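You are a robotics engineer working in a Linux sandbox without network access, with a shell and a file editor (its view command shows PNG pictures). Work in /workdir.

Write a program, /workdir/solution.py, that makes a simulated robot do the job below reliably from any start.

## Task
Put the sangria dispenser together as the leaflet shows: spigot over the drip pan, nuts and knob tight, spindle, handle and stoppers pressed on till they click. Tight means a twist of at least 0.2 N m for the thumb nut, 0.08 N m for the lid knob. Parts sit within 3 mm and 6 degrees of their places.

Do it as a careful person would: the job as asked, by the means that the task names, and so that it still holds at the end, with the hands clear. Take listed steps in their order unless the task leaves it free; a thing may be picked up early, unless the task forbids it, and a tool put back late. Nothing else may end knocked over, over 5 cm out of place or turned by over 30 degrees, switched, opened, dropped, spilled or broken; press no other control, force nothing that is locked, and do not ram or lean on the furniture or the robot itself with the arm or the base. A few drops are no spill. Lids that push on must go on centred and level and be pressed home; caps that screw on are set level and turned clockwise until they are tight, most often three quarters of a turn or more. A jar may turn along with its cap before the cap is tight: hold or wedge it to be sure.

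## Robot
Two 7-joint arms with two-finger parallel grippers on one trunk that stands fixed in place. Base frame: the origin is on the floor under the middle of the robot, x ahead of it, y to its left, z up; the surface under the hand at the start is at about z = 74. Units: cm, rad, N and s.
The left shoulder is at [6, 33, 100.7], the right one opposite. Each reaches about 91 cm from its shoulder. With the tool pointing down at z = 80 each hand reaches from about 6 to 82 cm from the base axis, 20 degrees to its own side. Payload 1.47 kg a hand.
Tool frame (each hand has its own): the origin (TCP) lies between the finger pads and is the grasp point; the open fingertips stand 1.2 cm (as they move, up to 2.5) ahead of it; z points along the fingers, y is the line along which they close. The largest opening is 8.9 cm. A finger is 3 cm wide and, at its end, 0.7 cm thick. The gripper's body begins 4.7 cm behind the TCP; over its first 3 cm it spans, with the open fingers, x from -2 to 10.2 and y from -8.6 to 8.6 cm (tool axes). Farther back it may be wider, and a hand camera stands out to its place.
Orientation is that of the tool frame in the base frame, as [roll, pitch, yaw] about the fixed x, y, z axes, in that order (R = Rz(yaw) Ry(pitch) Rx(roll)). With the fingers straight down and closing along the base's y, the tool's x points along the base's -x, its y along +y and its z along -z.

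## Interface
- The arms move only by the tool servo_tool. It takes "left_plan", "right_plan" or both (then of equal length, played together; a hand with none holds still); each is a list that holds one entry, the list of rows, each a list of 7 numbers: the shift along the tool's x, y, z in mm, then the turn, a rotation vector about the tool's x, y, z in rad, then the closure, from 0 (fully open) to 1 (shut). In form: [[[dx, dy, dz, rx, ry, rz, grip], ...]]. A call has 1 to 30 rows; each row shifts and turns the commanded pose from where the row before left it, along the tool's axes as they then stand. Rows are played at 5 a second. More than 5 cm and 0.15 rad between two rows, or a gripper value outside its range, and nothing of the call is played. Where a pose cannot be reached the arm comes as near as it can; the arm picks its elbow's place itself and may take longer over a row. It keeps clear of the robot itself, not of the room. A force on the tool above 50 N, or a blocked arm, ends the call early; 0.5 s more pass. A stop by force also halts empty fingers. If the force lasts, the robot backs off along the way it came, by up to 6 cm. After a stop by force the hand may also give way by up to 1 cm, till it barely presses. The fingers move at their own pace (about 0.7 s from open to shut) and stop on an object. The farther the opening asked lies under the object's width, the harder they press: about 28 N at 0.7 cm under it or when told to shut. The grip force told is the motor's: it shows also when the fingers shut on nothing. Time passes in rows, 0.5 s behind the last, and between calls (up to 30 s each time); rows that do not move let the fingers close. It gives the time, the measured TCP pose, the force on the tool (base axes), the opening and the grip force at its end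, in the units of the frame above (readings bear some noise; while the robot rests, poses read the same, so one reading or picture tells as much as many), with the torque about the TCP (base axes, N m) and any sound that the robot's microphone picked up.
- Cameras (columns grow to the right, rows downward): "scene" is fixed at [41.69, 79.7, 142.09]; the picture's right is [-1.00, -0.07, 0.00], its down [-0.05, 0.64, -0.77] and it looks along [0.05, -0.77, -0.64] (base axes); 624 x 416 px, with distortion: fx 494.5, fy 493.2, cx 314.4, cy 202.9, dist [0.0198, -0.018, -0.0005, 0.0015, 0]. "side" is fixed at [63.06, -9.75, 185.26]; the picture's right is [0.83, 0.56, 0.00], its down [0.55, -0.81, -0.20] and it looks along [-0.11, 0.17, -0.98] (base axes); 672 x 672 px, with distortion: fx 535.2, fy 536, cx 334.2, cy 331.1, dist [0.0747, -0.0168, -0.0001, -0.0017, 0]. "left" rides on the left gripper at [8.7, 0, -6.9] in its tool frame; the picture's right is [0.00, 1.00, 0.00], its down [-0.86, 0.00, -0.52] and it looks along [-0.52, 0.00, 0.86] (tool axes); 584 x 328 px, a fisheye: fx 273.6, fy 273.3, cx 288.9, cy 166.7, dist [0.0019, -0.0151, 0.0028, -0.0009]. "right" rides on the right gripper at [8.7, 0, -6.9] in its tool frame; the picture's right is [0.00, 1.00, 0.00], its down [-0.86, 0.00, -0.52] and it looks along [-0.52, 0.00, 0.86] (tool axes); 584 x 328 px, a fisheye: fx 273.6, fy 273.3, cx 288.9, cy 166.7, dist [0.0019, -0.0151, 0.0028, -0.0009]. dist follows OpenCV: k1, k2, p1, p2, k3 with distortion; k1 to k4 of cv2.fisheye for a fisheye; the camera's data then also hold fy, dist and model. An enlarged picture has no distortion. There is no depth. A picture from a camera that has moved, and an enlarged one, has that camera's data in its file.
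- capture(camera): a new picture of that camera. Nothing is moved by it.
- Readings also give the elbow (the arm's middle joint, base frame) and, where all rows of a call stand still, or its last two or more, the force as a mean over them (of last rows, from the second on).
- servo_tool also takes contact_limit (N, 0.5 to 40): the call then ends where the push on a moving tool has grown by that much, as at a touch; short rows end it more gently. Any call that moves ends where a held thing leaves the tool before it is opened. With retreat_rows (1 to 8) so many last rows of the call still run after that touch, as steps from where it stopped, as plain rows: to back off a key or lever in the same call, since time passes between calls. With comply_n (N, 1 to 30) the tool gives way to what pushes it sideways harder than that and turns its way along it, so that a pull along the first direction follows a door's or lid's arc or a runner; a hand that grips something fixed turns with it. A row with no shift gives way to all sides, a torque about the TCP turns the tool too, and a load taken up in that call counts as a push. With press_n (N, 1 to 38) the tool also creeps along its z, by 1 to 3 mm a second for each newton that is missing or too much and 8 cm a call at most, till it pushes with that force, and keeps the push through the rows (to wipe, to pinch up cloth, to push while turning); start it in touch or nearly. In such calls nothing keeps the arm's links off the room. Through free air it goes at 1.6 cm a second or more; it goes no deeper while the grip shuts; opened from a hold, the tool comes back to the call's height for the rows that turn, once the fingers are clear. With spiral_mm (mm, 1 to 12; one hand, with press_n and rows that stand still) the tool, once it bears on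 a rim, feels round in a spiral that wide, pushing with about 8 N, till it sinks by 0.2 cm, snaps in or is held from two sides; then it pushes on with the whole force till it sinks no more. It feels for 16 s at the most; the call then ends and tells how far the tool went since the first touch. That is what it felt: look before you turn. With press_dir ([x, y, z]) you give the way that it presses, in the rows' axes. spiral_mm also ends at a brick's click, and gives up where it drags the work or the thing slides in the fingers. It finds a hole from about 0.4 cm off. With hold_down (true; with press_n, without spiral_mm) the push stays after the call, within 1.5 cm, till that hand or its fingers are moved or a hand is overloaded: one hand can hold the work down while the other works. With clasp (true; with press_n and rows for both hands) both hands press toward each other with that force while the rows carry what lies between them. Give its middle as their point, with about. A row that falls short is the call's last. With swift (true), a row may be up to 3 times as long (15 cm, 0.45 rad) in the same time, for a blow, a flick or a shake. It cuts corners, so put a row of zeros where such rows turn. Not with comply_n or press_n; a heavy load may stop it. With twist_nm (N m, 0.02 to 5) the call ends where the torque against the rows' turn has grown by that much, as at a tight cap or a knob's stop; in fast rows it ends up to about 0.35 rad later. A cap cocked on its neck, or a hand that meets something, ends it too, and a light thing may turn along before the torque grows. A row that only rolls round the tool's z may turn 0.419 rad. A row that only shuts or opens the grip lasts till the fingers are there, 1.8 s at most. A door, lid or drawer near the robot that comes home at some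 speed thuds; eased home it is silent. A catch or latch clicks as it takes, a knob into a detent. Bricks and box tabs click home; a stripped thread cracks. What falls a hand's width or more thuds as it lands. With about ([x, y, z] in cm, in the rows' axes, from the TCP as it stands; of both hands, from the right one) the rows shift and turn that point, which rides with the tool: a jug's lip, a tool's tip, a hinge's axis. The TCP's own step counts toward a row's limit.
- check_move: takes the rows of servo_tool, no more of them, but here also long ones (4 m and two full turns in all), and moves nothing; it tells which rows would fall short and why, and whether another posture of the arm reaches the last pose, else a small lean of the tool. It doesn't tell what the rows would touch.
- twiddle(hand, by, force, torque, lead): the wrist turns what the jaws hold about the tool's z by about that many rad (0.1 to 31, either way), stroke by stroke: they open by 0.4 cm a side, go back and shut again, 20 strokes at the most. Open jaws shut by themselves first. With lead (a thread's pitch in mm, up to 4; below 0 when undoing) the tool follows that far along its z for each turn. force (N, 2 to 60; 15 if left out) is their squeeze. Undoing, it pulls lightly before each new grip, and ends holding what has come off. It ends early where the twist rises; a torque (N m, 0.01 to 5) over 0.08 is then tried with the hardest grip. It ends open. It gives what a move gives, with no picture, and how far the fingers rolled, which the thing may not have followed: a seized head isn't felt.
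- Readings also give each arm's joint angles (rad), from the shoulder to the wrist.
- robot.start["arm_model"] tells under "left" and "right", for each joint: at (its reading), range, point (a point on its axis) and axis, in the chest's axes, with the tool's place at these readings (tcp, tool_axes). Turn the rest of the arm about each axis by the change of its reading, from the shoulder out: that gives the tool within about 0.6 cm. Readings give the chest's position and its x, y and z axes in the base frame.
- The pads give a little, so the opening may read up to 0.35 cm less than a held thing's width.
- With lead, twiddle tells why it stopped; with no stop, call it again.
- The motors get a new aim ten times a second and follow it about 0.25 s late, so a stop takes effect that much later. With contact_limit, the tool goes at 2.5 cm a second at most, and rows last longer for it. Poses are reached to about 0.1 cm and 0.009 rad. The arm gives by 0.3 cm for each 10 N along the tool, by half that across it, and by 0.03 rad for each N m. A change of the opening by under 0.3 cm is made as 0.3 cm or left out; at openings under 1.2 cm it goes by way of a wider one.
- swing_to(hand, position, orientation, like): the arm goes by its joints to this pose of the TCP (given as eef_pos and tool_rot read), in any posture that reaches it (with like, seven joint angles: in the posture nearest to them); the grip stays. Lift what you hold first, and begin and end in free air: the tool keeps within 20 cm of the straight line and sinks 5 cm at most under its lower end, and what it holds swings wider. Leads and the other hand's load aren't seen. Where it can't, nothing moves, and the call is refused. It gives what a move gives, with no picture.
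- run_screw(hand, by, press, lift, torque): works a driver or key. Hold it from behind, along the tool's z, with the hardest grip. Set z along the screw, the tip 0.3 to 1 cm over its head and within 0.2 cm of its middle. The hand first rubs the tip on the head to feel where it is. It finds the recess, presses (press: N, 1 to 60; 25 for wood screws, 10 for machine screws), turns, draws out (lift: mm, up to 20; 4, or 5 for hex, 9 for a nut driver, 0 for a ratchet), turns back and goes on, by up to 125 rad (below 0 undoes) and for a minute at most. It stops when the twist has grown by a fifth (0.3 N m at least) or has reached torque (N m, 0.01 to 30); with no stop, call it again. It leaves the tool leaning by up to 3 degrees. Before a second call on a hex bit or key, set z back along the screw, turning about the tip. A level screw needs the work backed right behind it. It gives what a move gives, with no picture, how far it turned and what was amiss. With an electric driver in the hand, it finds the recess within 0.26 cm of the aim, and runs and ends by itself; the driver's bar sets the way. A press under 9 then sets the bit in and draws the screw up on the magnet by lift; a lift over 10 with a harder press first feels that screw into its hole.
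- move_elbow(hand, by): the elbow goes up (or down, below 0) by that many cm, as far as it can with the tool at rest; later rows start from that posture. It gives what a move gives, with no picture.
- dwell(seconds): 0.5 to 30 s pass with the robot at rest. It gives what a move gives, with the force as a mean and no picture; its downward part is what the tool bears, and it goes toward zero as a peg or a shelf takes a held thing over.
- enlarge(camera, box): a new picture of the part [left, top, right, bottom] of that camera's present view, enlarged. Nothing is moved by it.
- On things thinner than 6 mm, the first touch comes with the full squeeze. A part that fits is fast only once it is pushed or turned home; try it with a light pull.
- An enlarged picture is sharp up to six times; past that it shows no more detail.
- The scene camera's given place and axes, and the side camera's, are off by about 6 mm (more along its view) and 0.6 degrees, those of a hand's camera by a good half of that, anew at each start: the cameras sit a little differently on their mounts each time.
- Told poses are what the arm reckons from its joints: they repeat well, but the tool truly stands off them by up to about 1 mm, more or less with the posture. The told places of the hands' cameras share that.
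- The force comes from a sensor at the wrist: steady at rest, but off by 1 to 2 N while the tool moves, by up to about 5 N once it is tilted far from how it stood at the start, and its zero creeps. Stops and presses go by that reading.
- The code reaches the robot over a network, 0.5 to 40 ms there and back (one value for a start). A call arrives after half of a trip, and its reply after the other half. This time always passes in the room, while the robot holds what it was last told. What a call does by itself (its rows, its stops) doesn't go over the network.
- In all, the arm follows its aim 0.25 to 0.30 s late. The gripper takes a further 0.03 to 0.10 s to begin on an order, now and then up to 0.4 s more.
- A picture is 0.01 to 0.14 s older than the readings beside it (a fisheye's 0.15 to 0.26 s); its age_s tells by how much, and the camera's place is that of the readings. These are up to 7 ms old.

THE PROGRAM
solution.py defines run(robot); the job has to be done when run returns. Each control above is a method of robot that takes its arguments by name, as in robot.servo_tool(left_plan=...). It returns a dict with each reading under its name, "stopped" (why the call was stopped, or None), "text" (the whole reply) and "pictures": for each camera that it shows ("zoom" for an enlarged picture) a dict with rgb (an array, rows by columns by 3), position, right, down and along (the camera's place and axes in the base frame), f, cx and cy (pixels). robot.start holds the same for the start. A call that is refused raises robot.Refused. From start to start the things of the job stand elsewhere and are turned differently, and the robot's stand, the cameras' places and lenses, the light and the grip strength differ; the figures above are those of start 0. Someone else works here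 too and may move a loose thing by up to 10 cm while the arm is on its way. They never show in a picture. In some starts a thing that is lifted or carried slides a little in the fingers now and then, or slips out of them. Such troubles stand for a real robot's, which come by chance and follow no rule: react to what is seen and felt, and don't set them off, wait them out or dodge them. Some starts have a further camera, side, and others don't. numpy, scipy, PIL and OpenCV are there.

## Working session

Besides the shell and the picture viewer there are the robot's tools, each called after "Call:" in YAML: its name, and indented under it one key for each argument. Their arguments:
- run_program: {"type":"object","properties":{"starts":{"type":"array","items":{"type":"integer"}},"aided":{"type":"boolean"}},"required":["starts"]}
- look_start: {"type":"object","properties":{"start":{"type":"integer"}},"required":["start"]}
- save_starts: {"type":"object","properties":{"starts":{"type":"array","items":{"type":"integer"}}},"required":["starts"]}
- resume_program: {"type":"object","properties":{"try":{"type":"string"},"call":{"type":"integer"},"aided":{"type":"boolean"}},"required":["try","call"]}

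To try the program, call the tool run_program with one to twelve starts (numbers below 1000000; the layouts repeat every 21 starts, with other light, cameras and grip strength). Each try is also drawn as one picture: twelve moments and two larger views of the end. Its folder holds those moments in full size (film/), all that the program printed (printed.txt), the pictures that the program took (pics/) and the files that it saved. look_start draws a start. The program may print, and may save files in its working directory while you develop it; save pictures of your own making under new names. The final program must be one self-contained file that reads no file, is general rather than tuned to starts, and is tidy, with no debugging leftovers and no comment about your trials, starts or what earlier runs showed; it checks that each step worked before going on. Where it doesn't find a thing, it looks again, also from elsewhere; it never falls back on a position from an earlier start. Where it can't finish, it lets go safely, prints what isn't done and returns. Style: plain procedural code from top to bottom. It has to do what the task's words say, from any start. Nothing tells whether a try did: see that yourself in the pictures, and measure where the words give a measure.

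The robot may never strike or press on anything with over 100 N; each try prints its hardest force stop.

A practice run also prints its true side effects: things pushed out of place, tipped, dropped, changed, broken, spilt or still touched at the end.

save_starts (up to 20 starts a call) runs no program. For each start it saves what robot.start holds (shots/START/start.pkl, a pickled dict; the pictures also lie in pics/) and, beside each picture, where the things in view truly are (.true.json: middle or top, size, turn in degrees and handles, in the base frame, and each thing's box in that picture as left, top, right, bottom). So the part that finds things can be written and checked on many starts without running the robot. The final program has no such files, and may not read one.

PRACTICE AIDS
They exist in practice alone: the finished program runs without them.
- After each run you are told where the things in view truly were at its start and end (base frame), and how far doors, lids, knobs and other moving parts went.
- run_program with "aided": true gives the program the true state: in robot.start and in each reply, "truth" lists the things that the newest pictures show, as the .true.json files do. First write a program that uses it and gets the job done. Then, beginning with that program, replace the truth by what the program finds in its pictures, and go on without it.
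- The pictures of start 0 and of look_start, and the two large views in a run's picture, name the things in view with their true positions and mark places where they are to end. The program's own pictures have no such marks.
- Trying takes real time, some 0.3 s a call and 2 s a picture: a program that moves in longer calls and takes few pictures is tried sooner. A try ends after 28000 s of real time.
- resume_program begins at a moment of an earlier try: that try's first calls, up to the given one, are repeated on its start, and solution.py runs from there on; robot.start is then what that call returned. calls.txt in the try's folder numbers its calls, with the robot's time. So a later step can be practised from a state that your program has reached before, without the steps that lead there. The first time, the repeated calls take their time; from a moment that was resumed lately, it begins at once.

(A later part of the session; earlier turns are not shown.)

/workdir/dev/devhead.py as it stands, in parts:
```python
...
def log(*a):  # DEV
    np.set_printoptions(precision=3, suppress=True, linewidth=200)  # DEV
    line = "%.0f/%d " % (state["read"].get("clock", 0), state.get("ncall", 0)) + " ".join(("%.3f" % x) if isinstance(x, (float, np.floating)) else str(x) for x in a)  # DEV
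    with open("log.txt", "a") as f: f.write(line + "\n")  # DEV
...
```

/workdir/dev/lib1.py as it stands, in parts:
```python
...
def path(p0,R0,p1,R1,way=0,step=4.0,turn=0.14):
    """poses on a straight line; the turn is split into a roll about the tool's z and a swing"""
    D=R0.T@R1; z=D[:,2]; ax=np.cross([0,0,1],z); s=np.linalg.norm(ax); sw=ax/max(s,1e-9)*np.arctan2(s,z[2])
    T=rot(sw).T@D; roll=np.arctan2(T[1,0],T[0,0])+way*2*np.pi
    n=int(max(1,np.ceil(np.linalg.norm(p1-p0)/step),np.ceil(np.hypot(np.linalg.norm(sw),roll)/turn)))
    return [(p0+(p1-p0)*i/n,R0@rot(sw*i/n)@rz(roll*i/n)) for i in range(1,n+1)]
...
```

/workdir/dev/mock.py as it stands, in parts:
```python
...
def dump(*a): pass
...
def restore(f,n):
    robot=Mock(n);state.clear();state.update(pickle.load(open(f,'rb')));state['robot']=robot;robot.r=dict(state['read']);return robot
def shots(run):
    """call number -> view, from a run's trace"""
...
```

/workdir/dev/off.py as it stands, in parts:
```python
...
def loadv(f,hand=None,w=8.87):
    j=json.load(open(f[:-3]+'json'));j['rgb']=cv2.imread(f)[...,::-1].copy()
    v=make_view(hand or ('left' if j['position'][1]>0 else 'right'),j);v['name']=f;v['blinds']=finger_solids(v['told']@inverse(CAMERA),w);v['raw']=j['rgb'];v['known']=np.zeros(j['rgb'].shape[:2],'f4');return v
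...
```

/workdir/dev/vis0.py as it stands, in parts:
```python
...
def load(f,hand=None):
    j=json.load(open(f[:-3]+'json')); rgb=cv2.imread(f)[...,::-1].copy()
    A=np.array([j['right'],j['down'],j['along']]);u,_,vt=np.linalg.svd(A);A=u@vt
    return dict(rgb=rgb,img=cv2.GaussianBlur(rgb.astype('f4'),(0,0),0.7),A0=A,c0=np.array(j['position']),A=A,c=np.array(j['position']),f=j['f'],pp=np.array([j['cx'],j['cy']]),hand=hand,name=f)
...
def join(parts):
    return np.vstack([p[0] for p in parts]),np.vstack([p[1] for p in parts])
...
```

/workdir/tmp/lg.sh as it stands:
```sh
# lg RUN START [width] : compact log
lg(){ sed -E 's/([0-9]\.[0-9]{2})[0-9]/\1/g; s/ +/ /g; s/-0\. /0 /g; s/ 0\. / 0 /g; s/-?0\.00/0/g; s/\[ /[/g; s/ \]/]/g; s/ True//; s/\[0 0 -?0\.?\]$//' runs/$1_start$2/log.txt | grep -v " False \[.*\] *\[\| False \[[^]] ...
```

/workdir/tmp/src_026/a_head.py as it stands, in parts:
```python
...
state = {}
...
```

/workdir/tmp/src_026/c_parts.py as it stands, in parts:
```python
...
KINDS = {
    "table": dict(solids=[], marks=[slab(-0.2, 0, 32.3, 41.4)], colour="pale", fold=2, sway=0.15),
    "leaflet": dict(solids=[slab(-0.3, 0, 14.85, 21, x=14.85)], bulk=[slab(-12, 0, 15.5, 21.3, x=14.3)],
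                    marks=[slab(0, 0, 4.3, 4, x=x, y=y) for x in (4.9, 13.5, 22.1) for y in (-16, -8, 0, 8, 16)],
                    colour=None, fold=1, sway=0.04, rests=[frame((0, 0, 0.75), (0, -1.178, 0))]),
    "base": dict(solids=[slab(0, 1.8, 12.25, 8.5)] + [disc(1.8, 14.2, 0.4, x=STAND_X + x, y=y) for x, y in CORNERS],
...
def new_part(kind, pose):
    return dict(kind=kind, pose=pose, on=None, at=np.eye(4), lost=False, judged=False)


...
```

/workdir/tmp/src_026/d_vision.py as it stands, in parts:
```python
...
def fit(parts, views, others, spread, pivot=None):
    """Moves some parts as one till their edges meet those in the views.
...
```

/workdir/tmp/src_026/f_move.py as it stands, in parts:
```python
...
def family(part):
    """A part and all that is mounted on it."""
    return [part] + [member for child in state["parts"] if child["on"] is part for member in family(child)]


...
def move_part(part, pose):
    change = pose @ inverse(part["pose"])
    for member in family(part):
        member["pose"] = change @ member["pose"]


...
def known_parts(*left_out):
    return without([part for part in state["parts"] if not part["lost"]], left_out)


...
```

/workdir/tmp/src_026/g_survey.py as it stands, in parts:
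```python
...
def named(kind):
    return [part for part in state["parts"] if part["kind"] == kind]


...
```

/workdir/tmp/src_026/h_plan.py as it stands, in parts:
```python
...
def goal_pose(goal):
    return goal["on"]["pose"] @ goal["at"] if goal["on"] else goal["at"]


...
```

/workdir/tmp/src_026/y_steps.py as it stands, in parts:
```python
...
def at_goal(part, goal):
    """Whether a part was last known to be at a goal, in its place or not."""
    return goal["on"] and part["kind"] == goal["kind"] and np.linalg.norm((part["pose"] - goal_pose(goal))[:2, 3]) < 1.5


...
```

```bash
cd /workdir && cat tmp/j2.py; . tmp/lg.sh; for n in 54 55 59 65; do echo == $n; lg 026 $n 420 | sed -n '/JOB handle -> jar/,/check handle/p'; done
```

```text
import sys,re,glob
run,kind=sys.argv[1],sys.argv[2]
def vec(s): return [float(x) for x in s.split()]
for d in sorted(glob.glob(f'runs/{run}_start*')):
    out=[];on=False
    for l in open(d+'/log.txt'):
        t=l.split()
        if len(t)<3: continue
        if t[1]=='JOB':
            on=l.split('JOB ')[1].startswith(kind) and '-> None' not in l
            if on: out.append('\n   '+t[0].split('/')[1]+' L'+l.split('lean ')[1][:4])
        if not on: continue
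        b=[vec(x) for x in re.findall(r'\[([^\]\[a-z\(,]*)\]',l)]
        if t[1]=='refit' and ' True ' in l and l.split('refit ')[1].startswith(kind) and max(map(abs,b[1][:2]))>0.015: out.append('rot%.2f'%(b[1][0]**2+b[1][1]**2)**.5)
        if t[1]=='slid': out.append('|sl%.2f'%b[0][2])
        if t[1]=='sink': out.append('%.2f'%b[0][2])
        if t[1]=='stroke': out.append('s' if t[3]=='False' else 'S')
        if t[1]=='TROUBLE': out.append('T:'+' '.join(t[3:7]))
        if t[1]=='check': out.append('ck'+' '.join(x[:4] for x in t[-3:]))
    print(d[-2:],' '.join(out).replace('\n   ',' ## ') if len(sys.argv)>3 else ' '.join(out))
== 54
1019/657 JOB handle -> jar left cost 1.36 tilt 0 lean 0.90 [74.05 9.44 74.88] [45.67 6.36 91.33]
1028/664 refit jar 0.62 [0 0 0] 
1037/669 refit handle 0.62 [-0.01 0.08 0] 
1045/675 take handle left False 2.03 1.95 [0.02 -0.01 -0.03]
1056/681 refit handle 0.66 [0.06 -0.01 -0.06] 
1056/681 slid [0.04 -0.02 -0.06] sight [0.53 0.83 -0.15]
1056/682 refit jar 0.65 [0 0 0] 
[0.01 0.03 0.77][0 -0.11 0.89][0.05 0.14 0.78][0.13 -0.05 0.91][-0.12 0.07 0.74][0.06 -0.29 0.95][-0.13 0 0.81][0.21 0.07 0.97][-0.08 0.24 0.86][-0.17 -0.28 0.93][0.25 0.26 0.98]
1108/728 refit handle 0.61 [0.09 0.12 -0.10] 
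1108/728 slid [0.01 0 -0.09] sight [0.52 0.83 -0.16]
1108/729 refit jar 0.65 [-0.07 0.04 0] 
[0.01 -0.07 0.11]
1120/740 refit jar 0.64 [-0.01 0.03 0] [0 0 0.01]
1120/740 refit handle 0.59 [0 0 0.17] [0. 0 0.]
1120/740 check handle 0.59 0.17 0
== 55
1257/822 JOB handle -> jar right cost 1.28 tilt 0 lean 0.90 [55.38 -28.34 74.88] [47.30 -2.08 91.33]
1265/829 refit jar 0.66 [0 0.02 0] 
1274/834 refit handle 0.59 [-0.01 0.03 0] 
1279/837 take handle right False 2.04 1.95 [0 -0.01 0.02]
1287/842 refit handle 0.69 [-0.01 -0.13 -0.08] [0 0. -0.]
1287/842 slid [-0.14 -0.12 -0.07] sight [0.63 -0.76 -0.14]
1287/843 refit jar 0.56 [-0.01 -0.01 0] 
[0.04 0 0.95][-0.04 0.11 0.99][0.06 -0.03 0.91][-0.06 -0.08 0.82][0.16 0.10 0.99][-0.19 0.04 0.99][0.02 0.23 0.98][0 -0.17 0.26]
1326/879 refit jar 0.61 [0 0.01 0] 
1326/879 refit handle 0.58 [0 0 0.29] 
1326/879 check handle 0.58 0.29 0
== 59
1323/788 JOB handle -> jar left cost 1.31 tilt 0 lean 0.75 [55.26 -18.45 74.88] [60.84 1.06 91.33]
1332/795 refit jar 0.59 [-0.04 -0.15 0] [0. 0 0.01]
1341/800 refit handle 0.60 [-0.25 -0.07 0] [0 0. 0]
1347/803 take handle left False 2.03 1.95 [0 0 -0.02]
1353/805 swing refused left [1.01 0.69 -0.03 1.04 -0.68 1.04 1.22] [0.21 0.51 0 1.08 0.77 1.57 1.53]
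1360/809 refit handle 0.56 [-0.15 -0.50 -0.25] 
1360/809 slid [-0.02 -0.01 -0.26] sight [-0.24 -0.96 -0.03]
1360/810 refit jar 0.61 [-0.01 0 0] 
[0.04 0.02 0.96][0.06 0.11 0.93][0 -0.15 0.99][-0.15 0.02 1.00][0.13 -0.02 0.99][0.12 0.34 0.75][0 -0.30 1.02][-0.13 0.16 0.95][0.21 0.05 0.97][-0.21 -0.13 1.01][0.09 -0.11 0.98]
1414/855 refit handle 0.55 [-0.11 -0.48 -0.03] [0. 0 0.]
1414/855 slid [0 -0.02 -0.03] sight [-0.23 -0.97 -0.04]
1414/856 refit jar 0.58 [0.03 0 0] 
[0.04 0 0.92][0.06 0.11 0.92][-0.10 -0.07 0.95][-0.17 0.07 0.93][0.11 0 0.91][0.12 0.32 0.17]
1448/885 refit jar 0.61 [-0.02 0 0] 
1448/885 refit handle 0.56 [0 0 0.29] [0. 0 0.]
1448/885 check handle 0.56 0.29 0
== 65
1195/758 JOB handle -> jar right cost 1.27 tilt 0 lean 0.75 [53.49 -23.66 74.88] [47.28 -4.63 91.33]
1201/764 refit jar 0.57 [-0.05 -0.06 0] 
1210/769 refit handle 0.54 [-0.04 -0.01 0] [0. 0 0.01]
1218/775 take handle right False 2.05 1.95 [0 0.01 0.04]
1229/781 refit handle 0.58 [0.11 -0.09 -0.08] 
1229/781 slid [0.04 0.01 -0.10] sight [0.49 -0.86 -0.01]
1229/782 refit jar 0.44 [0.10 0.05 0] 
[0.02 0.01 0.87][-0.04 0.09 0.98][0.08 -0.15 1.02][-0.15 -0.08 1.06][0.12 0.07 0.92][-0.16 0.30 1.07][0.16 -0.32 1.11][-0.27 0.04 1.06][0.05 0.26 1.04][-0.02 -0.15 1.02][0.27 -0.02 1.06]
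1280/828 refit handle 0.59 [0.03 -0.09 0] 
1280/828 refit handle 0.68 [0.06 -0.18 -0.02] [-0.01 0.01 0]
1280/828 slid [0 -0.01 -0.06] sight [0.50 -0.86 -0.01]
1280/829 refit jar 0.45 [0.13 0.07 0] 
[-0.01 -0.04 0.83][-0.1 0.14 1.03][0 -0.12 0.83][-0.10 -0.11 0.84][0.21 0.06 1.02][-0.2 0.28 1.00][0.1 -0.21 0.99][-0.2 0.06 1.01][0.05 0.23 1.01][-0.08 -0.16 0.27]
1331/876 refit jar 0.43 [-0.12 -0.07 0] 
1331/876 refit handle 0.61 [0 0 0.41] 
1331/876 check handle 0.61 0.41 0
```

```bash
cd /workdir && for n in 54 55 65; do echo == $n; sed -n '/JOB handle -> jar/,/check handle/p' runs/026_start$n/log.txt | grep sink | sed -E 's/ +/ /g; s/sink handle//' | cut -d' ' -f2- | tr '\n' ';'; echo; done; grep -E "^(68[3-9]|69[0-3]) " runs/026_start54/trace.txt | cut -c1-150
```

```text
== 54
 [0.011 0.031 0.771] [-0.7 1.1 0.8]; [-0.008 -0.112 0.896] [-0.4 1.3 1. ]; [0.053 0.146 0.781] [-1.1 0.8 0.5]; [ 0.13 -0.051 0.916] [-0.9 1.1 1.3]; [-0.122 0.073 0.741] [-0.2 0.7 0.4]; [ 0.062 -0.292 0.956] [-0.8 0.9 1.5]; [-0.135 -0.004 0.816] [0. 1.4 0.8]; [0.215 0.076 0.976] [-0.8 0.8 1. ]; [-0.082 0.24 0.866] [-0.8 1.1 0.5]; [-0.177 -0.283 0.936] [-0.6 1. 1.4]; [0.255 0.266 0.986] [-0.9 1. 1.2]; [ 0.015 -0.072 0.115] [-0.9 1.5 1.4];
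== 55
 [ 0.042 -0.005 0.955] [-0.1 0.2 0.5]; [-0.048 0.115 0.995] [-0.1 0.6 -0.1]; [ 0.068 -0.039 0.911] [-0.4 0.3 0. ]; [-0.062 -0.089 0.821] [ 0.3 0.2 -0.6]; [0.162 0.105 0.995] [0.1 0.6 0.1]; [-0.198 0.045 0.995] [-0.1 0.5 0.1]; [0.022 0.235 0.985] [0.3 0.3 0.3]; [-0.008 -0.175 0.265] [0.1 0.7 0.2];
== 65
 [0.022 0.011 0.87 ] [ 0.5 0.2 -0.5]; [-0.043 0.094 0.98 ] [ 0.6 0.6 -0.2]; [ 0.089 -0.153 1.025] [0.5 1. 0.1]; [-0.155 -0.087 1.06 ] [ 0.5 0.6 -0.1]; [0.12 0.07 0.92] [ 0.2 0.2 -0.5]; [-0.165 0.303 1.07 ] [0.4 0.6 0.2]; [ 0.165 -0.321 1.11 ] [0.5 0.6 0.3]; [-0.275 0.049 1.06 ] [0.5 0.6 0.4]; [0.051 0.26 1.044] [0.6 0.6 0.6]; [-0.028 -0.153 1.02 ] [ 0.3 0.9 -0.2]; [ 0.278 -0.025 1.06 ] [0.4 0.3 0.1]; [-0.016 -0.042 0.832] [0.2 0.2 0.2]; [-0.1 0.142 1.032] [0.6 0.5 0.4]; [ 0.003 -0.125 0.837] [ 0.4 0.3 -0.2]; [-0.107 -0.115 0.847] [ 0.5 0.6 -0.5]; [0.215 0.066 1.027] [ 0.2 0.9 -0.1]; [-0.2 0.282 1.002] [0.5 0.9 0. ]; [ 0.1 -0.216 0.997] [ 0.1 0.6 -0.1]; [-0.2 0.062 1.012] [0.5 0.7 0.4]; [0.055 0.239 1.012] [0.3 0.6 0.4]; [-0.082 -0.169 0.272] [0.3 0.6 0.4];
683 1057.2 servo l 1  e[44.56, 4.49, 97.92] t[-3.138, 0.616, -2.124] w[-1.0, 1.1, 0.6] t[-0.17, -0.1, -0.12] w2.03 | 
684 1058.7 servo l 5 {'contact_limit': 3} e[44.44, 4.51, 96.24] t[3.136, 0.611, -2.121] w[-1.0, 1.0, 0.8] t[-0.2, -0.09, -0.12] w2.03 | 
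685 1059.4 servo l 1  e[44.44, 4.5, 96.25] t[3.136, 0.609, -2.12] w[-1.0, 0.9, 0.8] t[-0.18, -0.09, -0.12] w2.03 | 
686 1060.9 servo l 1  e[44.56, 4.42, 96.27] t[3.136, 0.611, -2.12] w[-1.1, 0.9, 0.8] t[-0.17, -0.11, -0.12] w2.03 | 
687 1061.6 servo l 1  e[44.48, 4.46, 96.2] t[3.136, 0.611, -2.12] w[-0.8, 0.7, 0.5] t[-0.12, -0.1, -0.09] w2.03 | 
688 1063.9 servo l 14 {'contact_limit': 3} e[44.52, 4.54, 95.43] t[3.137, 0.609, -2.121] w[-0.7, 1.1, 0.8] t[-0.19, -0.06, -0.1] w2.03 | stopped in ro
689 1064.6 servo l 1  e[44.47, 4.43, 95.88] t[3.137, 0.609, -2.121] w[-0.7, 1.3, 0.7] t[-0.21, -0.08, -0.12] w2.03 | 
690 1065.3 servo l 1  e[44.47, 4.43, 96.25] t[3.137, 0.609, -2.121] w[-0.9, 1.1, 0.7] t[-0.2, -0.09, -0.12] w2.03 | 
691 1066.0 servo l 1  e[44.36, 4.4, 96.29] t[3.136, 0.611, -2.121] w[-0.8, 1.1, 0.6] t[-0.2, -0.07, -0.11] w2.03 | 
692 1066.8 servo l 1  e[44.37, 4.41, 96.28] t[3.136, 0.609, -2.121] w[-0.7, 1.0, 0.7] t[-0.19, -0.07, -0.1] w2.03 | 
693 1069.0 servo l 15 {'contact_limit': 3} e[44.5, 4.39, 95.55] t[3.136, 0.611, -2.121] w[-0.4, 1.3, 1.0] t[-0.18, -0.1, -0.12] w2.03 | stopped in row
```

```bash
cd /workdir && python - <<'E'
import glob,re,collections
import numpy as np
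d=collections.defaultdict(list)
for f in sorted(glob.glob('runs/02[356]_start*/log.txt')):
    for l in open(f):
        m=re.match(r'(\d+)/(\d+) check (.+?) ([-\d.]+) ([-\d.]+) ([-\d.]+)$',l.strip())
        if m: d[m[3]].append((float(m[4]),float(m[5]),float(m[6]),f[5:8]+':'+f[14:16]+':'+m[2]))
for k,v in d.items():
    a=np.array([x[:3] for x in v]); print(k,len(v),'q',np.percentile(a[:,0],[0,5,50]).round(2),'rise',np.percentile(a[:,1],[0,5,50,95,100]).round(2))
    print('    ',[x for x in v if (x[0]<0.38 or abs(x[1])>0.42) and not x[3].startswith('023')][:14])
E
sed -n 1,200p src/c_parts.py | sed -n '/^KINDS/,/^def /p'
```

```text
leg 136 q [0.29 0.37 0.6 ] rise [-0.98 -0.48 -0.11  0.17  0.48]
     [(0.37, -0.115, 0.0, '025:43:171'), (0.31, 0.193, 0.0, '025:45:112'), (0.32, -0.023, 0.0, '025:47:202'), (0.35, -0.067, 0.0, '025:48:125'), (0.36, -0.235, 0.0, '025:49:166'), (0.36, 0.31, 0.0, '026:52:136'), (0.48, -0.463, 0.0, '026:56:167'), (0.29, 0.0, 0.0, '026:66:150'), (0.46, -0.867, 0.0, '026:66:156'), (0.58, -0.667, 0.0, '026:66:164')]
shelf 33 q [0.39 0.44 0.71] rise [-0.7  -0.35  0.01  0.13  0.17]
     []
grate 56 q [0.47 0.56 0.86] rise [-0.22 -0.11 -0.01  0.31  0.46]
     []
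pan 29 q [0.49 0.55 0.79] rise [-0.19 -0.18 -0.01  0.43  0.77]
     []
jar 29 q [0.48 0.51 0.57] rise [-0.25 -0.18 -0.05  0.28  0.5 ]
     [(0.59, 0.496, 0.001, '025:42:723')]
spindle 26 q [0.32 0.42 0.66] rise [-0.65 -0.16  0.2   0.32  0.4 ]
     [(0.38, -0.647, 0.0, '026:53:717'), (0.32, -0.232, 0.0, '026:53:723')]
handle 25 q [0.38 0.45 0.58] rise [0.02 0.18 0.37 0.51 0.52]
     [(0.67, 0.521, 0.0, '025:41:743'), (0.57, 0.423, 0.0, '025:45:1600'), (0.59, 0.428, 0.0, '025:46:889'), (0.45, 0.471, 0.0, '025:48:760'), (0.62, 0.498, 0.0, '025:50:748')]
ice tube 24 q [0.47 0.47 0.66] rise [-0.34 -0.24 -0.    0.08  0.13]
     []
basket 24 q [0.39 0.44 0.68] rise [-0.49 -0.25  0.    0.16  0.22]
     [(0.39, -0.491, 0.0, '026:56:821')]
blue stopper 24 q [0.49 0.56 0.67] rise [-0.04 -0.01  0.14  0.26  0.27]
     []
red stopper 24 q [0.55 0.55 0.66] rise [-0.32 -0.27  0.    0.12  0.12]
     []
lid 24 q [0.43 0.45 0.64] rise [-0.52 -0.48 -0.03  0.12  0.13]
     [(0.43, -0.517, 0.0, '025:46:1130'), (0.65, -0.519, 0.0, '026:54:993')]
nut 8 q [0.11 0.11 0.31] rise [-0.45 -0.45 -0.17  0.    0.  ]
     []
KINDS = {
    "table": dict(solids=[], marks=[slab(-0.2, 0, 32.3, 41.4)], colour="pale", fold=2, sway=0.15),
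    "leaflet": dict(solids=[slab(-0.3, 0, 14.85, 21, x=14.85)], bulk=[slab(-12, 0, 15.5, 21.3, x=14.3)],
                    marks=[slab(0, 0, 4.3, 4, x=x, y=y) for x in (4.9, 13.5, 22.1) for y in (-16, -8, 0, 8, 16)],
                    colour=None, fold=1, sway=0.04, rests=[frame((0, 0, 0.75), (0, -1.178, 0))]),
    "base": dict(solids=[slab(0, 1.8, 12.25, 8.5)] + [disc(1.8, 14.2, 0.4, x=STAND_X + x, y=y) for x, y in CORNERS],
                 marks=[slab(0, 1.8, 2.9, 5.12, x=8.05)], colour="grey", fold=1),
    "shelf": dict(solids=[slab(0, 1.4, 8.5, 8.5, hole=5.6)],
                  marks=[disc(0, 1.4, 0.47, x=x, y=y) for x, y in CORNERS], colour="wood", fold=4),
    "lid": dict(solids=[disc(0, 0.8, 5.5), disc(0.8, 1.8, 6.33), disc(1.8, 2.95, 0.4)], colour="wood", fold=0),
    "basket": dict(solids=[disc(0, 12.2, 2.2, 1.9)], colour="red", fold=0, rests=TUBE_RESTS),
    "leg": dict(solids=[disc(0, 9.5, 1.3, 0.52)], colour="wood", fold=0,
                rests=[STANDING, lying(9.5, 1.3), lying(9.5, 1.28, 0.2)]),
    "blue stopper": dict(solids=[disc(0, 0.8, 1.77), disc(0.8, 1.88, 2.2)], colour="blue", fold=0, rests=STOPPER_RESTS),
    "red stopper": dict(solids=[disc(0, 0.8, 1.77), disc(0.8, 1.88, 2.2)], colour="red", fold=0, rests=STOPPER_RESTS),
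    "ice tube": dict(solids=[disc(0, 12.2, 2.2, 1.9)], colour="steel", fold=0, rests=TUBE_RESTS),
    "pan": dict(solids=[slab(0.3, 1.6, 2.8, 5.0, 0.6)], marks=[slab(0, 1.6, 2.55, 4.75, 0.35)],
                bulk=[slab(0, 0.3, 2.6, 4.8, 0.4)], colour="black", fold=2),
    "nut": dict(solids=[disc(0, 0.42, 0.8, 0.41), disc(0.42, 1.34, 1.38, 0.44)], colour="brass", fold=0,
                rests=[STANDING, lying(1.34, 1.38), inverted(1.34)]),
    "knob": dict(solids=[disc(0, 1.85, 1.07), disc(1.85, 2.85, 1.58)], colour="black", fold=0,
                 rests=[STANDING, lying(2.85, 1.03, 0.27), inverted(2.85)]),
    "grate": dict(solids=[slab(0, 1.6, 2.4, 4.6)],
                  marks=[slab(0, 1.6, 2.1, 0.405, y=1.1125 * (i - 3.5)) for i in range(8)], colour="steel", fold=2),
    "handle": dict(solids=[disc(0, 1.03, 0.88), disc(1.03, 3.65, 0.9, flare=0.16)], colour="black", fold=0,
                   rests=[lying(3.65, 0.88, 0.05), STANDING, inverted(3.65)]),
    "jar": dict(solids=[disc(2.4, 4.46, 1.4, 0.86, x=SPIGOT_X), disc(4.46, 4.6, 1.4, 1.0, x=SPIGOT_X, flare=-0.14)],
                marks=[disc(0, 16, 6.2), disc(0, 16, 5.7), disc(0, 0.8, 6.2), slab(0, 3.4, 1.2, 0.8, x=8.0)]
                + [disc(0, 2.05, r, y=y) for r in (2.3, 2.55) for y in (-2.75, 2.75)],
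                bulk=[disc(0.8, 16, 6.2, 5.7), disc(0, 2.05, 5.5), slab(2.2, 4.6, 1.5, 1.0, x=7.6),
                      disc(0.8, 2.4, 0.7, x=SPIGOT_X)], colour=None, fold=1),
    "spindle": dict(solids=[disc(0, 1.8, 0.8), disc(1.8, 2.63, 1.2), disc(2.63, 3.6, 0.24)], colour="steel", fold=0,
                    rests=[lying(3.6, 0.72, 0.25), STANDING]),
}


def outline(shape, radius=None):
```

```bash
cd /workdir && export OMP_NUM_THREADS=1 OPENBLAS_NUM_THREADS=1; cat > tmp/q4.py <<'E'
exec(open('dev/mock.py').read())
import re,collections
res=collections.defaultdict(list)
for run in sorted(glob.glob('runs/026_start*'))[int(sys.argv[1])::2]:
    n=int(run[-2:]); sh=shots(run); step=None
    for l in open(run+'/log.txt'):
        t=l.split()
        if len(t)>2 and t[1]=='STEP': step=int(t[2])
        m=re.match(r'(\d+)/(\d+) check (.+?) ([-\d.]+) ([-\d.]+) ([-\d.]+)$',l.strip())
        if not m or m[3] in ('pan','grate'): continue
        f=f'{run}/s{step+1}.pkl'
        if not os.path.exists(f): f=run+'/end.pkl'
        restore(f,n); goal=state['steps'][step]
        if goal['kind']!=m[3]: continue
        part=goal['part'] or [p for p in named(m[3]) if at_goal(p,goal)][0]
        views=[loadv(*sh[k]) for k in sorted(k for k in sh if k<=int(m[2]))[-2:]]
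        move_part(part,goal_pose(goal)); out=[]
        members=[new_part(x['kind'],x['pose']) for x in family(part)]
        for lat in (0,0.08,0.15):
            pose,q=fit(members,views,known_parts(*family(part)),[lat,lat,0.7,0,0,0.06*bool(KINDS[m[3]]['fold'])],goal_pose(goal))
            out+=[q,(pose-goal_pose(goal))[2,3]]
        res[m[3]].append(out)
pickle.dump(dict(res),open(f'tmp/q4_{sys.argv[1]}.pkl','wb'))
E
python tmp/q4.py 0 & python tmp/q4.py 1; wait; python - <<'E'
import pickle,numpy as np
a,b=[pickle.load(open(f'/workdir/tmp/q4_{i}.pkl','rb')) for i in (0,1)]
for k in a:
    v=np.array(a[k]+b.get(k,[]))
    print(k,len(v),' | '.join('q %.2f %.2f z %.2f %.2f sd %.2f'%(v[:,i].min(),np.median(v[:,i]),v[:,i+1].min(),v[:,i+1].max(),v[:,i+1].std()) for i in (0,2,4)))
E
```

```text
leg 47 q 0.36 0.61 z -0.67 0.90 sd 0.23 | q 0.60 0.83 z -0.52 -0.06 sd 0.08 | q 0.64 0.83 z -0.35 -0.06 sd 0.07
shelf 11 q 0.45 0.78 z -0.06 0.16 sd 0.07 | q 0.59 0.91 z -0.04 0.20 sd 0.07 | q 0.60 0.91 z -0.04 0.21 sd 0.07
jar 12 q 0.52 0.57 z -0.25 0.20 sd 0.11 | q 0.56 0.65 z -0.12 0.00 sd 0.03 | q 0.56 0.65 z -0.12 0.19 sd 0.07
spindle 11 q 0.32 0.66 z -1.21 0.17 sd 0.39 | q 0.38 0.72 z -0.17 0.21 sd 0.11 | q 0.50 0.72 z -0.62 0.25 sd 0.24
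handle 10 q 0.46 0.57 z 0.02 0.41 sd 0.10 | q 0.58 0.62 z -0.08 0.42 sd 0.14 | q 0.58 0.62 z -0.11 0.41 sd 0.14
ice tube 10 q 0.47 0.68 z -0.25 0.05 sd 0.10 | q 0.74 0.82 z -0.23 -0.04 sd 0.06 | q 0.74 0.82 z -0.24 -0.04 sd 0.06
basket 10 q 0.39 0.72 z -0.49 0.16 sd 0.16 | q 0.76 0.85 z -0.19 -0.07 sd 0.04 | q 0.76 0.85 z -0.19 -0.07 sd 0.04
blue stopper 10 q 0.56 0.71 z -0.00 0.27 sd 0.10 | q 0.68 0.79 z 0.01 0.26 sd 0.07 | q 0.67 0.79 z 0.04 0.27 sd 0.06
red stopper 10 q 0.57 0.68 z -0.29 0.12 sd 0.12 | q 0.65 0.78 z 0.05 0.14 sd 0.03 | q 0.65 0.78 z 0.05 0.14 sd 0.03
lid 10 q 0.48 0.64 z -0.52 0.10 sd 0.16 | q 0.70 0.79 z -0.43 0.04 sd 0.13 | q 0.71 0.79 z -0.11 0.04 sd 0.05
```

```bash
cd /workdir && cat > tmp/q5.py <<'E'
import glob,re,numpy as np
from scipy.spatial.distance import cdist
def vec(s): return np.array([float(x) for x in s.split()])
seqs=[]
for f in sorted(glob.glob('runs/02[356]_start*/log.txt')):
    cur=None
    for l in open(f):
        t=l.split()
        if len(t)<3: continue
        b=re.findall(r'\[([^\]\[a-z\(,]*)\]',l)
        if t[1]=='slid': cur=dict(run=f[5:8]+':'+f[14:16],sight=vec(b[1]),p=[],kind=None);seqs.append(cur)
        if t[1]=='sink' and t[2] in('handle','spindle','grate') and cur is not None: cur['p'].append(vec(b[0]));cur['kind']=t[2]
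grid = np.dstack(np.meshgrid(*[np.arange(-0.5, 0.51, 0.025)] * 2)).reshape(-1, 2)
def nxt(sight,felt,R=0.27):
    apart = cdist(grid, felt[:, :2])
    levels = felt[:, 2] + np.maximum(R - apart, 0)
    doubt = ((grid ** 2).sum(1) - 0.75 * (grid @ sight[:2]) ** 2) / 0.14 ** 2 + 3*np.log1p(((levels - np.median(levels,1)[:,None]) / 0.05) ** 2).sum(1) + 3 * np.exp(-(apart / 0.06) ** 2).sum(1)
    return grid[doubt.argmin()],levels[doubt.argmin()].std(),felt[:,2].std()
np.set_printoptions(precision=2,suppress=True,linewidth=200)
for s in seqs:
    p=np.array(s['p'])
    if len(p)<3: continue
    ok=p[-1,2]<p[:-1,2].max()-0.45
    felt=p[:-1] if ok else p
    c,r,r0=nxt(s['sight'],felt)
    print(s['run'],s['kind'],len(p),'IN' if ok else '--',p[-1,:2] if ok else '', 'pred',c,'res %.3f/%.3f'%(r,r0),felt[:,2])
E
python tmp/q5.py
```

```text
023:31 handle 9 IN [-0.13 -0.14] pred [-0.02 -0.1 ] res 0.019/0.088 [1.03 1.02 1.23 1.24 1.1  1.16 1.24 1.22]
023:38 spindle 3 IN [ 0.04 -0.14] pred [ 0.03 -0.05] res 0.048/0.151 [1.64 1.94]
023:39 spindle 3 IN [ 0.08 -0.11] pred [ 0.   -0.07] res 0.010/0.005 [1.86 1.85]
023:40 grate 11 --  pred [-0.32  0.15] res 0.013/0.012 [1.36 1.39 1.37 1.38 1.37 1.38 1.37 1.36 1.39 1.37 1.35]
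023:40 handle 7 IN [-0.09  0.03] pred [-0.02  0.13] res 0.011/0.076 [1.09 1.24 1.06 1.22 1.22 1.25]
025:42 grate 11 --  pred [-0.35 -0.02] res 0.012/0.012 [1.28 1.29 1.3  1.27 1.28 1.27 1.3  1.29 1.28 1.26 1.28]
025:42 spindle 11 --  pred [ 0.18 -0.42] res 0.012/0.012 [2.26 2.25 2.25 2.25 2.26 2.25 2.25 2.25 2.23 2.27 2.23]
025:42 spindle 11 --  pred [ 0.43 -0.17] res 0.011/0.011 [2.22 2.22 2.2  2.21 2.23 2.23 2.21 2.22 2.24 2.23 2.22]
025:42 spindle 11 --  pred [ 0.4  -0.15] res 0.012/0.013 [2.21 2.22 2.19 2.2  2.21 2.21 2.22 2.19 2.2  2.22 2.18]
025:42 spindle 10 IN [-0.27  0.27] pred [-0.22  0.33] res 0.008/0.023 [2.13 2.1  2.12 2.14 2.12 2.14 2.06 2.13 2.13]
025:42 handle 6 IN [-0.18 -0.24] pred [-0.17 -0.27] res 0.004/0.061 [1.28 1.13 1.29 1.28 1.28]
025:43 grate 6 IN [ 0.15 -0.29] pred [-0.17  0.28] res 0.008/0.007 [1.44 1.42 1.42 1.43 1.43]
025:43 handle 11 --  pred [-0.1 -0.2] res 0.049/0.071 [1.25 1.31 1.11 1.13 1.3  1.31 1.3  1.25 1.31 1.21 1.3 ]
025:45 spindle 11 --  pred [-0.02  0.05] res 0.114/0.188 [1.53 1.96 1.57 2.07 2.01 1.98 1.99 2.08 2.08 1.98 2.07]
025:45 spindle 11 --  pred [-0.05 -0.07] res 0.130/0.197 [1.5  1.92 1.95 2.05 2.05 1.96 1.53 2.05 2.07 2.06 1.94]
025:45 spindle 11 IN [ 0.05 -0.21] pred [ 0.13 -0.15] res 0.158/0.214 [1.54 1.49 2.08 1.97 2.06 2.04 2.06 2.07 2.08 1.85]
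025:45 spindle 11 IN [-0.07 -0.22] pred [ 0.03 -0.07] res 0.159/0.244 [1.43 1.67 2.06 1.97 2.05 1.94 1.43 2.02 2.04 2.04]
025:45 spindle 11 --  pred [ 0.1  -0.22] res 0.205/0.257 [1.42 1.43 1.94 1.42 2.04 2.07 1.94 1.95 2.06 2.   1.92]
025:45 spindle 11 --  pred [ 0.1  -0.22] res 0.160/0.232 [1.93 1.4  2.   1.37 1.99 2.   1.97 2.   1.99 1.93 1.68]
025:45 spindle 11 IN [-0.   -0.25] pred [0. 0.] res 0.131/0.200 [1.36 1.97 1.9  2.07 2.06 1.95 1.91 2.05 2.05 1.99]
025:45 spindle 11 --  pred [ 0.03 -0.07] res 0.184/0.239 [1.42 1.39 2.   1.98 2.07 1.93 1.92 2.07 2.09 2.06 1.94]
025:45 spindle 11 IN [-0.01 -0.29] pred [ 0.03 -0.07] res 0.147/0.194 [1.35 1.86 1.93 1.9  2.01 1.89 1.66 2.01 2.   1.92]
025:45 spindle 11 --  pred [-0.07  0.05] res 0.106/0.166 [1.54 2.02 1.8  2.09 1.97 1.98 1.96 2.11 2.13 2.13 2.04]
025:45 spindle 11 IN [-0.04 -0.27] pred [ 0.   -0.05] res 0.177/0.243 [1.46 1.41 1.93 1.88 2.01 1.89 1.47 1.99 2.02 2.02]
025:45 spindle 11 IN [ 0.01 -0.21] pred [ 0.03 -0.17] res 0.097/0.161 [1.85 1.45 2.   1.87 2.   1.98 1.85 1.99 2.   1.96]
025:46 grate 11 --  pred [-0.25 -0.3 ] res 0.011/0.011 [1.25 1.23 1.24 1.24 1.23 1.23 1.25 1.26 1.24 1.24 1.26]
025:46 grate 11 --  pred [-0.15 -0.3 ] res 0.018/0.018 [1.15 1.21 1.19 1.16 1.18 1.2  1.18 1.17 1.16 1.17 1.16]
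025:46 grate 11 --  pred [-0.07 -0.35] res 0.013/0.019 [1.13 1.16 1.13 1.15 1.13 1.15 1.1  1.17 1.16 1.14 1.15]
025:47 spindle 11 --  pred [-0.42  0.23] res 0.010/0.023 [2.07 2.08 2.09 2.08 2.07 2.08 2.1  2.07 2.08 2.01 2.09]
025:47 spindle 11 --  pred [-0.27  0.38] res 0.004/0.029 [2.07 2.08 2.07 2.07 2.07 2.07 2.07 2.07 2.07 1.97 2.07]
025:47 spindle 10 IN [-0.24  0.27] pred [-0.27  0.28] res 0.009/0.013 [2.06 2.04 2.04 2.06 2.06 2.04 2.02 2.06 2.05]
025:50 handle 11 --  pred [-0.05 -0.05] res 0.089/0.089 [0.96 0.83 0.66 0.65 0.86 0.83 0.86 0.73 0.85 0.73 0.85]
026:54 handle 11 --  pred [-0.05  0.1 ] res 0.019/0.083 [0.77 0.9  0.78 0.92 0.74 0.96 0.82 0.98 0.87 0.94 0.99]
026:55 handle 8 IN [-0.01 -0.17] pred [-0.05 -0.2 ] res 0.010/0.060 [0.95 0.99 0.91 0.82 0.99 0.99 0.98]
026:59 grate 3 IN [-0.05  0.16] pred [ 0.05 -0.07] res 0.001/0.000 [1.13 1.13]
026:59 handle 11 --  pred [0.05 0.33] res 0.021/0.070 [0.96 0.93 0.99 1.   0.99 0.76 1.03 0.96 0.97 1.01 0.98]
026:59 handle 6 IN [0.13 0.32] pred [ 0.1  -0.25] res 0.010/0.014 [0.92 0.92 0.95 0.93 0.91]
026:60 handle 3 IN [-0.01 -0.17] pred [0.05 0.03] res 0.001/0.035 [1.   1.07]
026:65 handle 11 --  pred [0.05 0.03] res 0.020/0.067 [0.87 0.98 1.02 1.06 0.92 1.07 1.11 1.06 1.04 1.02 1.06]
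026:65 handle 10 IN [-0.08 -0.17] pred [-0.05 -0.1 ] res 0.023/0.083 [0.83 1.03 0.84 0.85 1.03 1.   1.   1.01 1.01]
```

```bash
cd /workdir && cat > tmp/q6.py <<'E'
import numpy as np
from scipy.spatial.distance import cdist
grid = np.dstack(np.meshgrid(*[np.arange(-0.5, 0.51, 0.025)] * 2)).reshape(-1, 2)
def nxt(sight,felt,s0,w,sh,ex):
    apart = cdist(grid, felt[:, :2])
    levels = felt[:, 2] + np.maximum(0.27 - apart, 0)
    doubt = ((grid ** 2).sum(1) - 0.75 * (grid @ sight[:2]) ** 2) / s0 ** 2 + w*np.log1p(((levels - np.median(levels,1)[:,None]) / sh) ** 2).sum(1) + ex * np.exp(-(apart / 0.07) ** 2).sum(1)
    return grid[doubt.argmin()]
steps = sorted(((i, j) for i in range(-3, 4) for j in range(-2, 3)), key=lambda at: np.hypot(at[0] * 0.5, at[1]))
def sim(par,cap,R,seed):
    r=np.random.default_rng(seed);c=r.normal(size=2)*[0.2,0.11];felt=[];p=np.zeros(2)
    for k in range(11):
        a=p+r.normal(size=2)*0.035;d=np.linalg.norm(a-c)
        if d<cap: return k+1
        felt.append([*a,1-max(R-d,0)+r.normal()*0.02])
        p=0.16*np.array(steps[k+1]) if par is None else nxt(np.array([1,0,0]),np.array(felt),*par)
    return 20
for cap,R in ((0.06,0.27),(0.09,0.22),(0.17,0)):
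  for par in (None,(0.14,3,0.05,3),(0.2,3,0.05,3),(0.2,3,0.05,1.5),(0.2,2,0.04,2),(0.3,2,0.04,2)):
    n=np.array([sim(par,cap,R,s) for s in range(300)]);print(cap,R,par,'fail %.2f mean %.1f'%((n==20).mean(),n[n<20].mean()))
E
python tmp/q6.py
```

```text
0.06 0.27 None fail 0.66 mean 4.9
0.06 0.27 (0.14, 3, 0.05, 3) fail 0.01 mean 4.9
0.06 0.27 (0.2, 3, 0.05, 3) fail 0.01 mean 4.8
0.06 0.27 (0.2, 3, 0.05, 1.5) fail 0.01 mean 4.9
0.06 0.27 (0.2, 2, 0.04, 2) fail 0.01 mean 4.8
0.06 0.27 (0.3, 2, 0.04, 2) fail 0.02 mean 4.8
0.09 0.22 None fail 0.31 mean 4.6
0.09 0.22 (0.14, 3, 0.05, 3) fail 0.06 mean 4.4
0.09 0.22 (0.2, 3, 0.05, 3) fail 0.06 mean 4.3
0.09 0.22 (0.2, 3, 0.05, 1.5) fail 0.07 mean 4.3
0.09 0.22 (0.2, 2, 0.04, 2) fail 0.06 mean 4.3
0.09 0.22 (0.3, 2, 0.04, 2) fail 0.04 mean 4.3
0.17 0 None fail 0.05 mean 2.8
0.17 0 (0.14, 3, 0.05, 3) fail 0.03 mean 3.0
0.17 0 (0.2, 3, 0.05, 3) fail 0.03 mean 2.9
0.17 0 (0.2, 3, 0.05, 1.5) fail 0.05 mean 2.9
0.17 0 (0.2, 2, 0.04, 2) fail 0.04 mean 3.0
0.17 0 (0.3, 2, 0.04, 2) fail 0.04 mean 2.9
```

```bash
cd /workdir && export OMP_NUM_THREADS=1 OPENBLAS_NUM_THREADS=1; cat src/a_head.py | sed -n 1,87p; sed -n '/^def new_part/,$p' src/c_parts.py | head -75
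```

```text
"""Assembles the sangria dispenser in the order of its leaflet.

Lengths are in cm and poses are 4 x 4 matrices in the base frame. The parts are found by fitting
their edges to the hand cameras' pictures, and every move is planned against a model of the table.
"""
import cv2
import numpy as np
from scipy import ndimage
from scipy.sparse.csgraph import dijkstra
from scipy.spatial.distance import cdist
from scipy.spatial.transform import Rotation

HANDS = ("left", "right")
TABLE = 74.0
UP = np.array([0.0, 0.0, 1.0])
OPEN = 8.87
STRETCHED = 0.5  # the elbow joint, where the arm is all but straight

state = {}


class Trouble(Exception):
    """Something did not go as planned."""


# ---------------------------------------------------------------- poses

def unit(v):
    return v / np.maximum(np.linalg.norm(v, axis=-1, keepdims=True), 1e-9)


def frame(position=(0, 0, 0), turn=(0, 0, 0)):
    """The pose at a position, turned by a rotation vector."""
    pose = np.eye(4)
    pose[:3, :3] = cv2.Rodrigues(np.array(turn, float))[0]
    pose[:3, 3] = position
    return pose


def spin(angle):
    return frame(turn=(0, 0, angle))


def shifted(pose, by):
    pose = np.array(pose)
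    pose[..., :3, 3] += by
    return pose


def backed(tools, by):
    return tools @ frame((0, 0, -by))


def inverse(pose):
    return np.linalg.inv(pose)


def apply(pose, points):
    return np.asarray(points, float) @ np.swapaxes(pose[..., :3, :3], -1, -2) + (
        pose[..., None, :3, 3] if np.ndim(points) > 1 else pose[..., :3, 3])


def rotvec(pose):
    return Rotation.from_matrix(pose[..., :3, :3]).as_rotvec()


def wrap(angle):
    return (angle + np.pi) % (2 * np.pi) - np.pi


def yaw_of(pose):
    return np.arctan2(pose[1, 0] - pose[0, 1], pose[0, 0] + pose[1, 1])


def incline(pose):
    """The angle between a pose's z axis and the vertical."""
    return np.arccos(np.clip(pose[2, 2], -1, 1))


def level(pose):
    """The same pose, set exactly upright."""
    return shifted(spin(yaw_of(pose)), pose[:3, 3])


def pointing(heading, lean):
    """A tool that points down, its camera toward the heading, the fingers leaning that way."""
    return spin(heading) @ frame(turn=(0, -lean, 0)) @ np.diag([1.0, -1.0, -1.0, 1.0])
def new_part(kind, pose):
    return dict(kind=kind, pose=pose, on=None, at=np.eye(4), lost=False, judged=False)


def solids_of(parts, keys=("solids", "bulk")):
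    """The shapes of some parts, each with the pose that it stands in."""
    return [(part["pose"], shape) for part in parts for key in keys for shape in KINDS[part["kind"]].get(key, [])]


def extent(part):
    """The middle of a part and the radius of a ball around it."""
    shapes = solids_of([part]) or solids_of([part], ["marks"])
    points = apply(part["pose"], np.vstack([rim for _, shape in shapes for rim in rims(shape)]))
    middle = (points.min(0) + points.max(0)) / 2
    return middle, np.linalg.norm(points - middle, axis=1).max()


def distance(points, solids, within=5.0):
    """How far each point is from the nearest solid (below 0: inside it), up to within."""
    flat = np.reshape(points, (-1, 3))
    nearest = np.full(len(flat), within)
    bounds = flat.min(0, initial=1e9), flat.max(0, initial=-1e9)
    for pose, (x, y, low, high, half_x, half_y, corner, hole, flare) in solids:
        middle = pose[:3] @ [x, y, (low + high) / 2, 1]
        size = np.abs(pose[:3, :3]) @ [half_x, half_y, (high - low) / 2] + within
        if (middle + size < bounds[0]).any() or (middle - size > bounds[1]).any():
            continue
        local = (flat - middle) @ pose[:3, :3]
        near = np.flatnonzero((np.abs(local) < np.array([half_x, half_y, (high - low) / 2]) + within).all(1))
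        u, v, w = local[near].T
        a, b = np.abs(u) - half_x + corner, np.abs(v) - half_y + corner
        side = np.hypot(np.maximum(a, 0), np.maximum(b, 0)) + np.minimum(np.maximum(a, b), 0) - corner
        if flare:
            side -= flare * np.clip(0.5 + w / (high - low), 0, 1)
        w = np.abs(w) - (high - low) / 2
        if hole:
            side = np.maximum(side, hole - np.hypot(u, v))
        gap = np.hypot(np.maximum(side, 0), np.maximum(w, 0)) + np.minimum(np.maximum(side, w), 0)
        nearest[near] = np.minimum(nearest[near], gap)
    return nearest.reshape(np.shape(points)[:-1])
```

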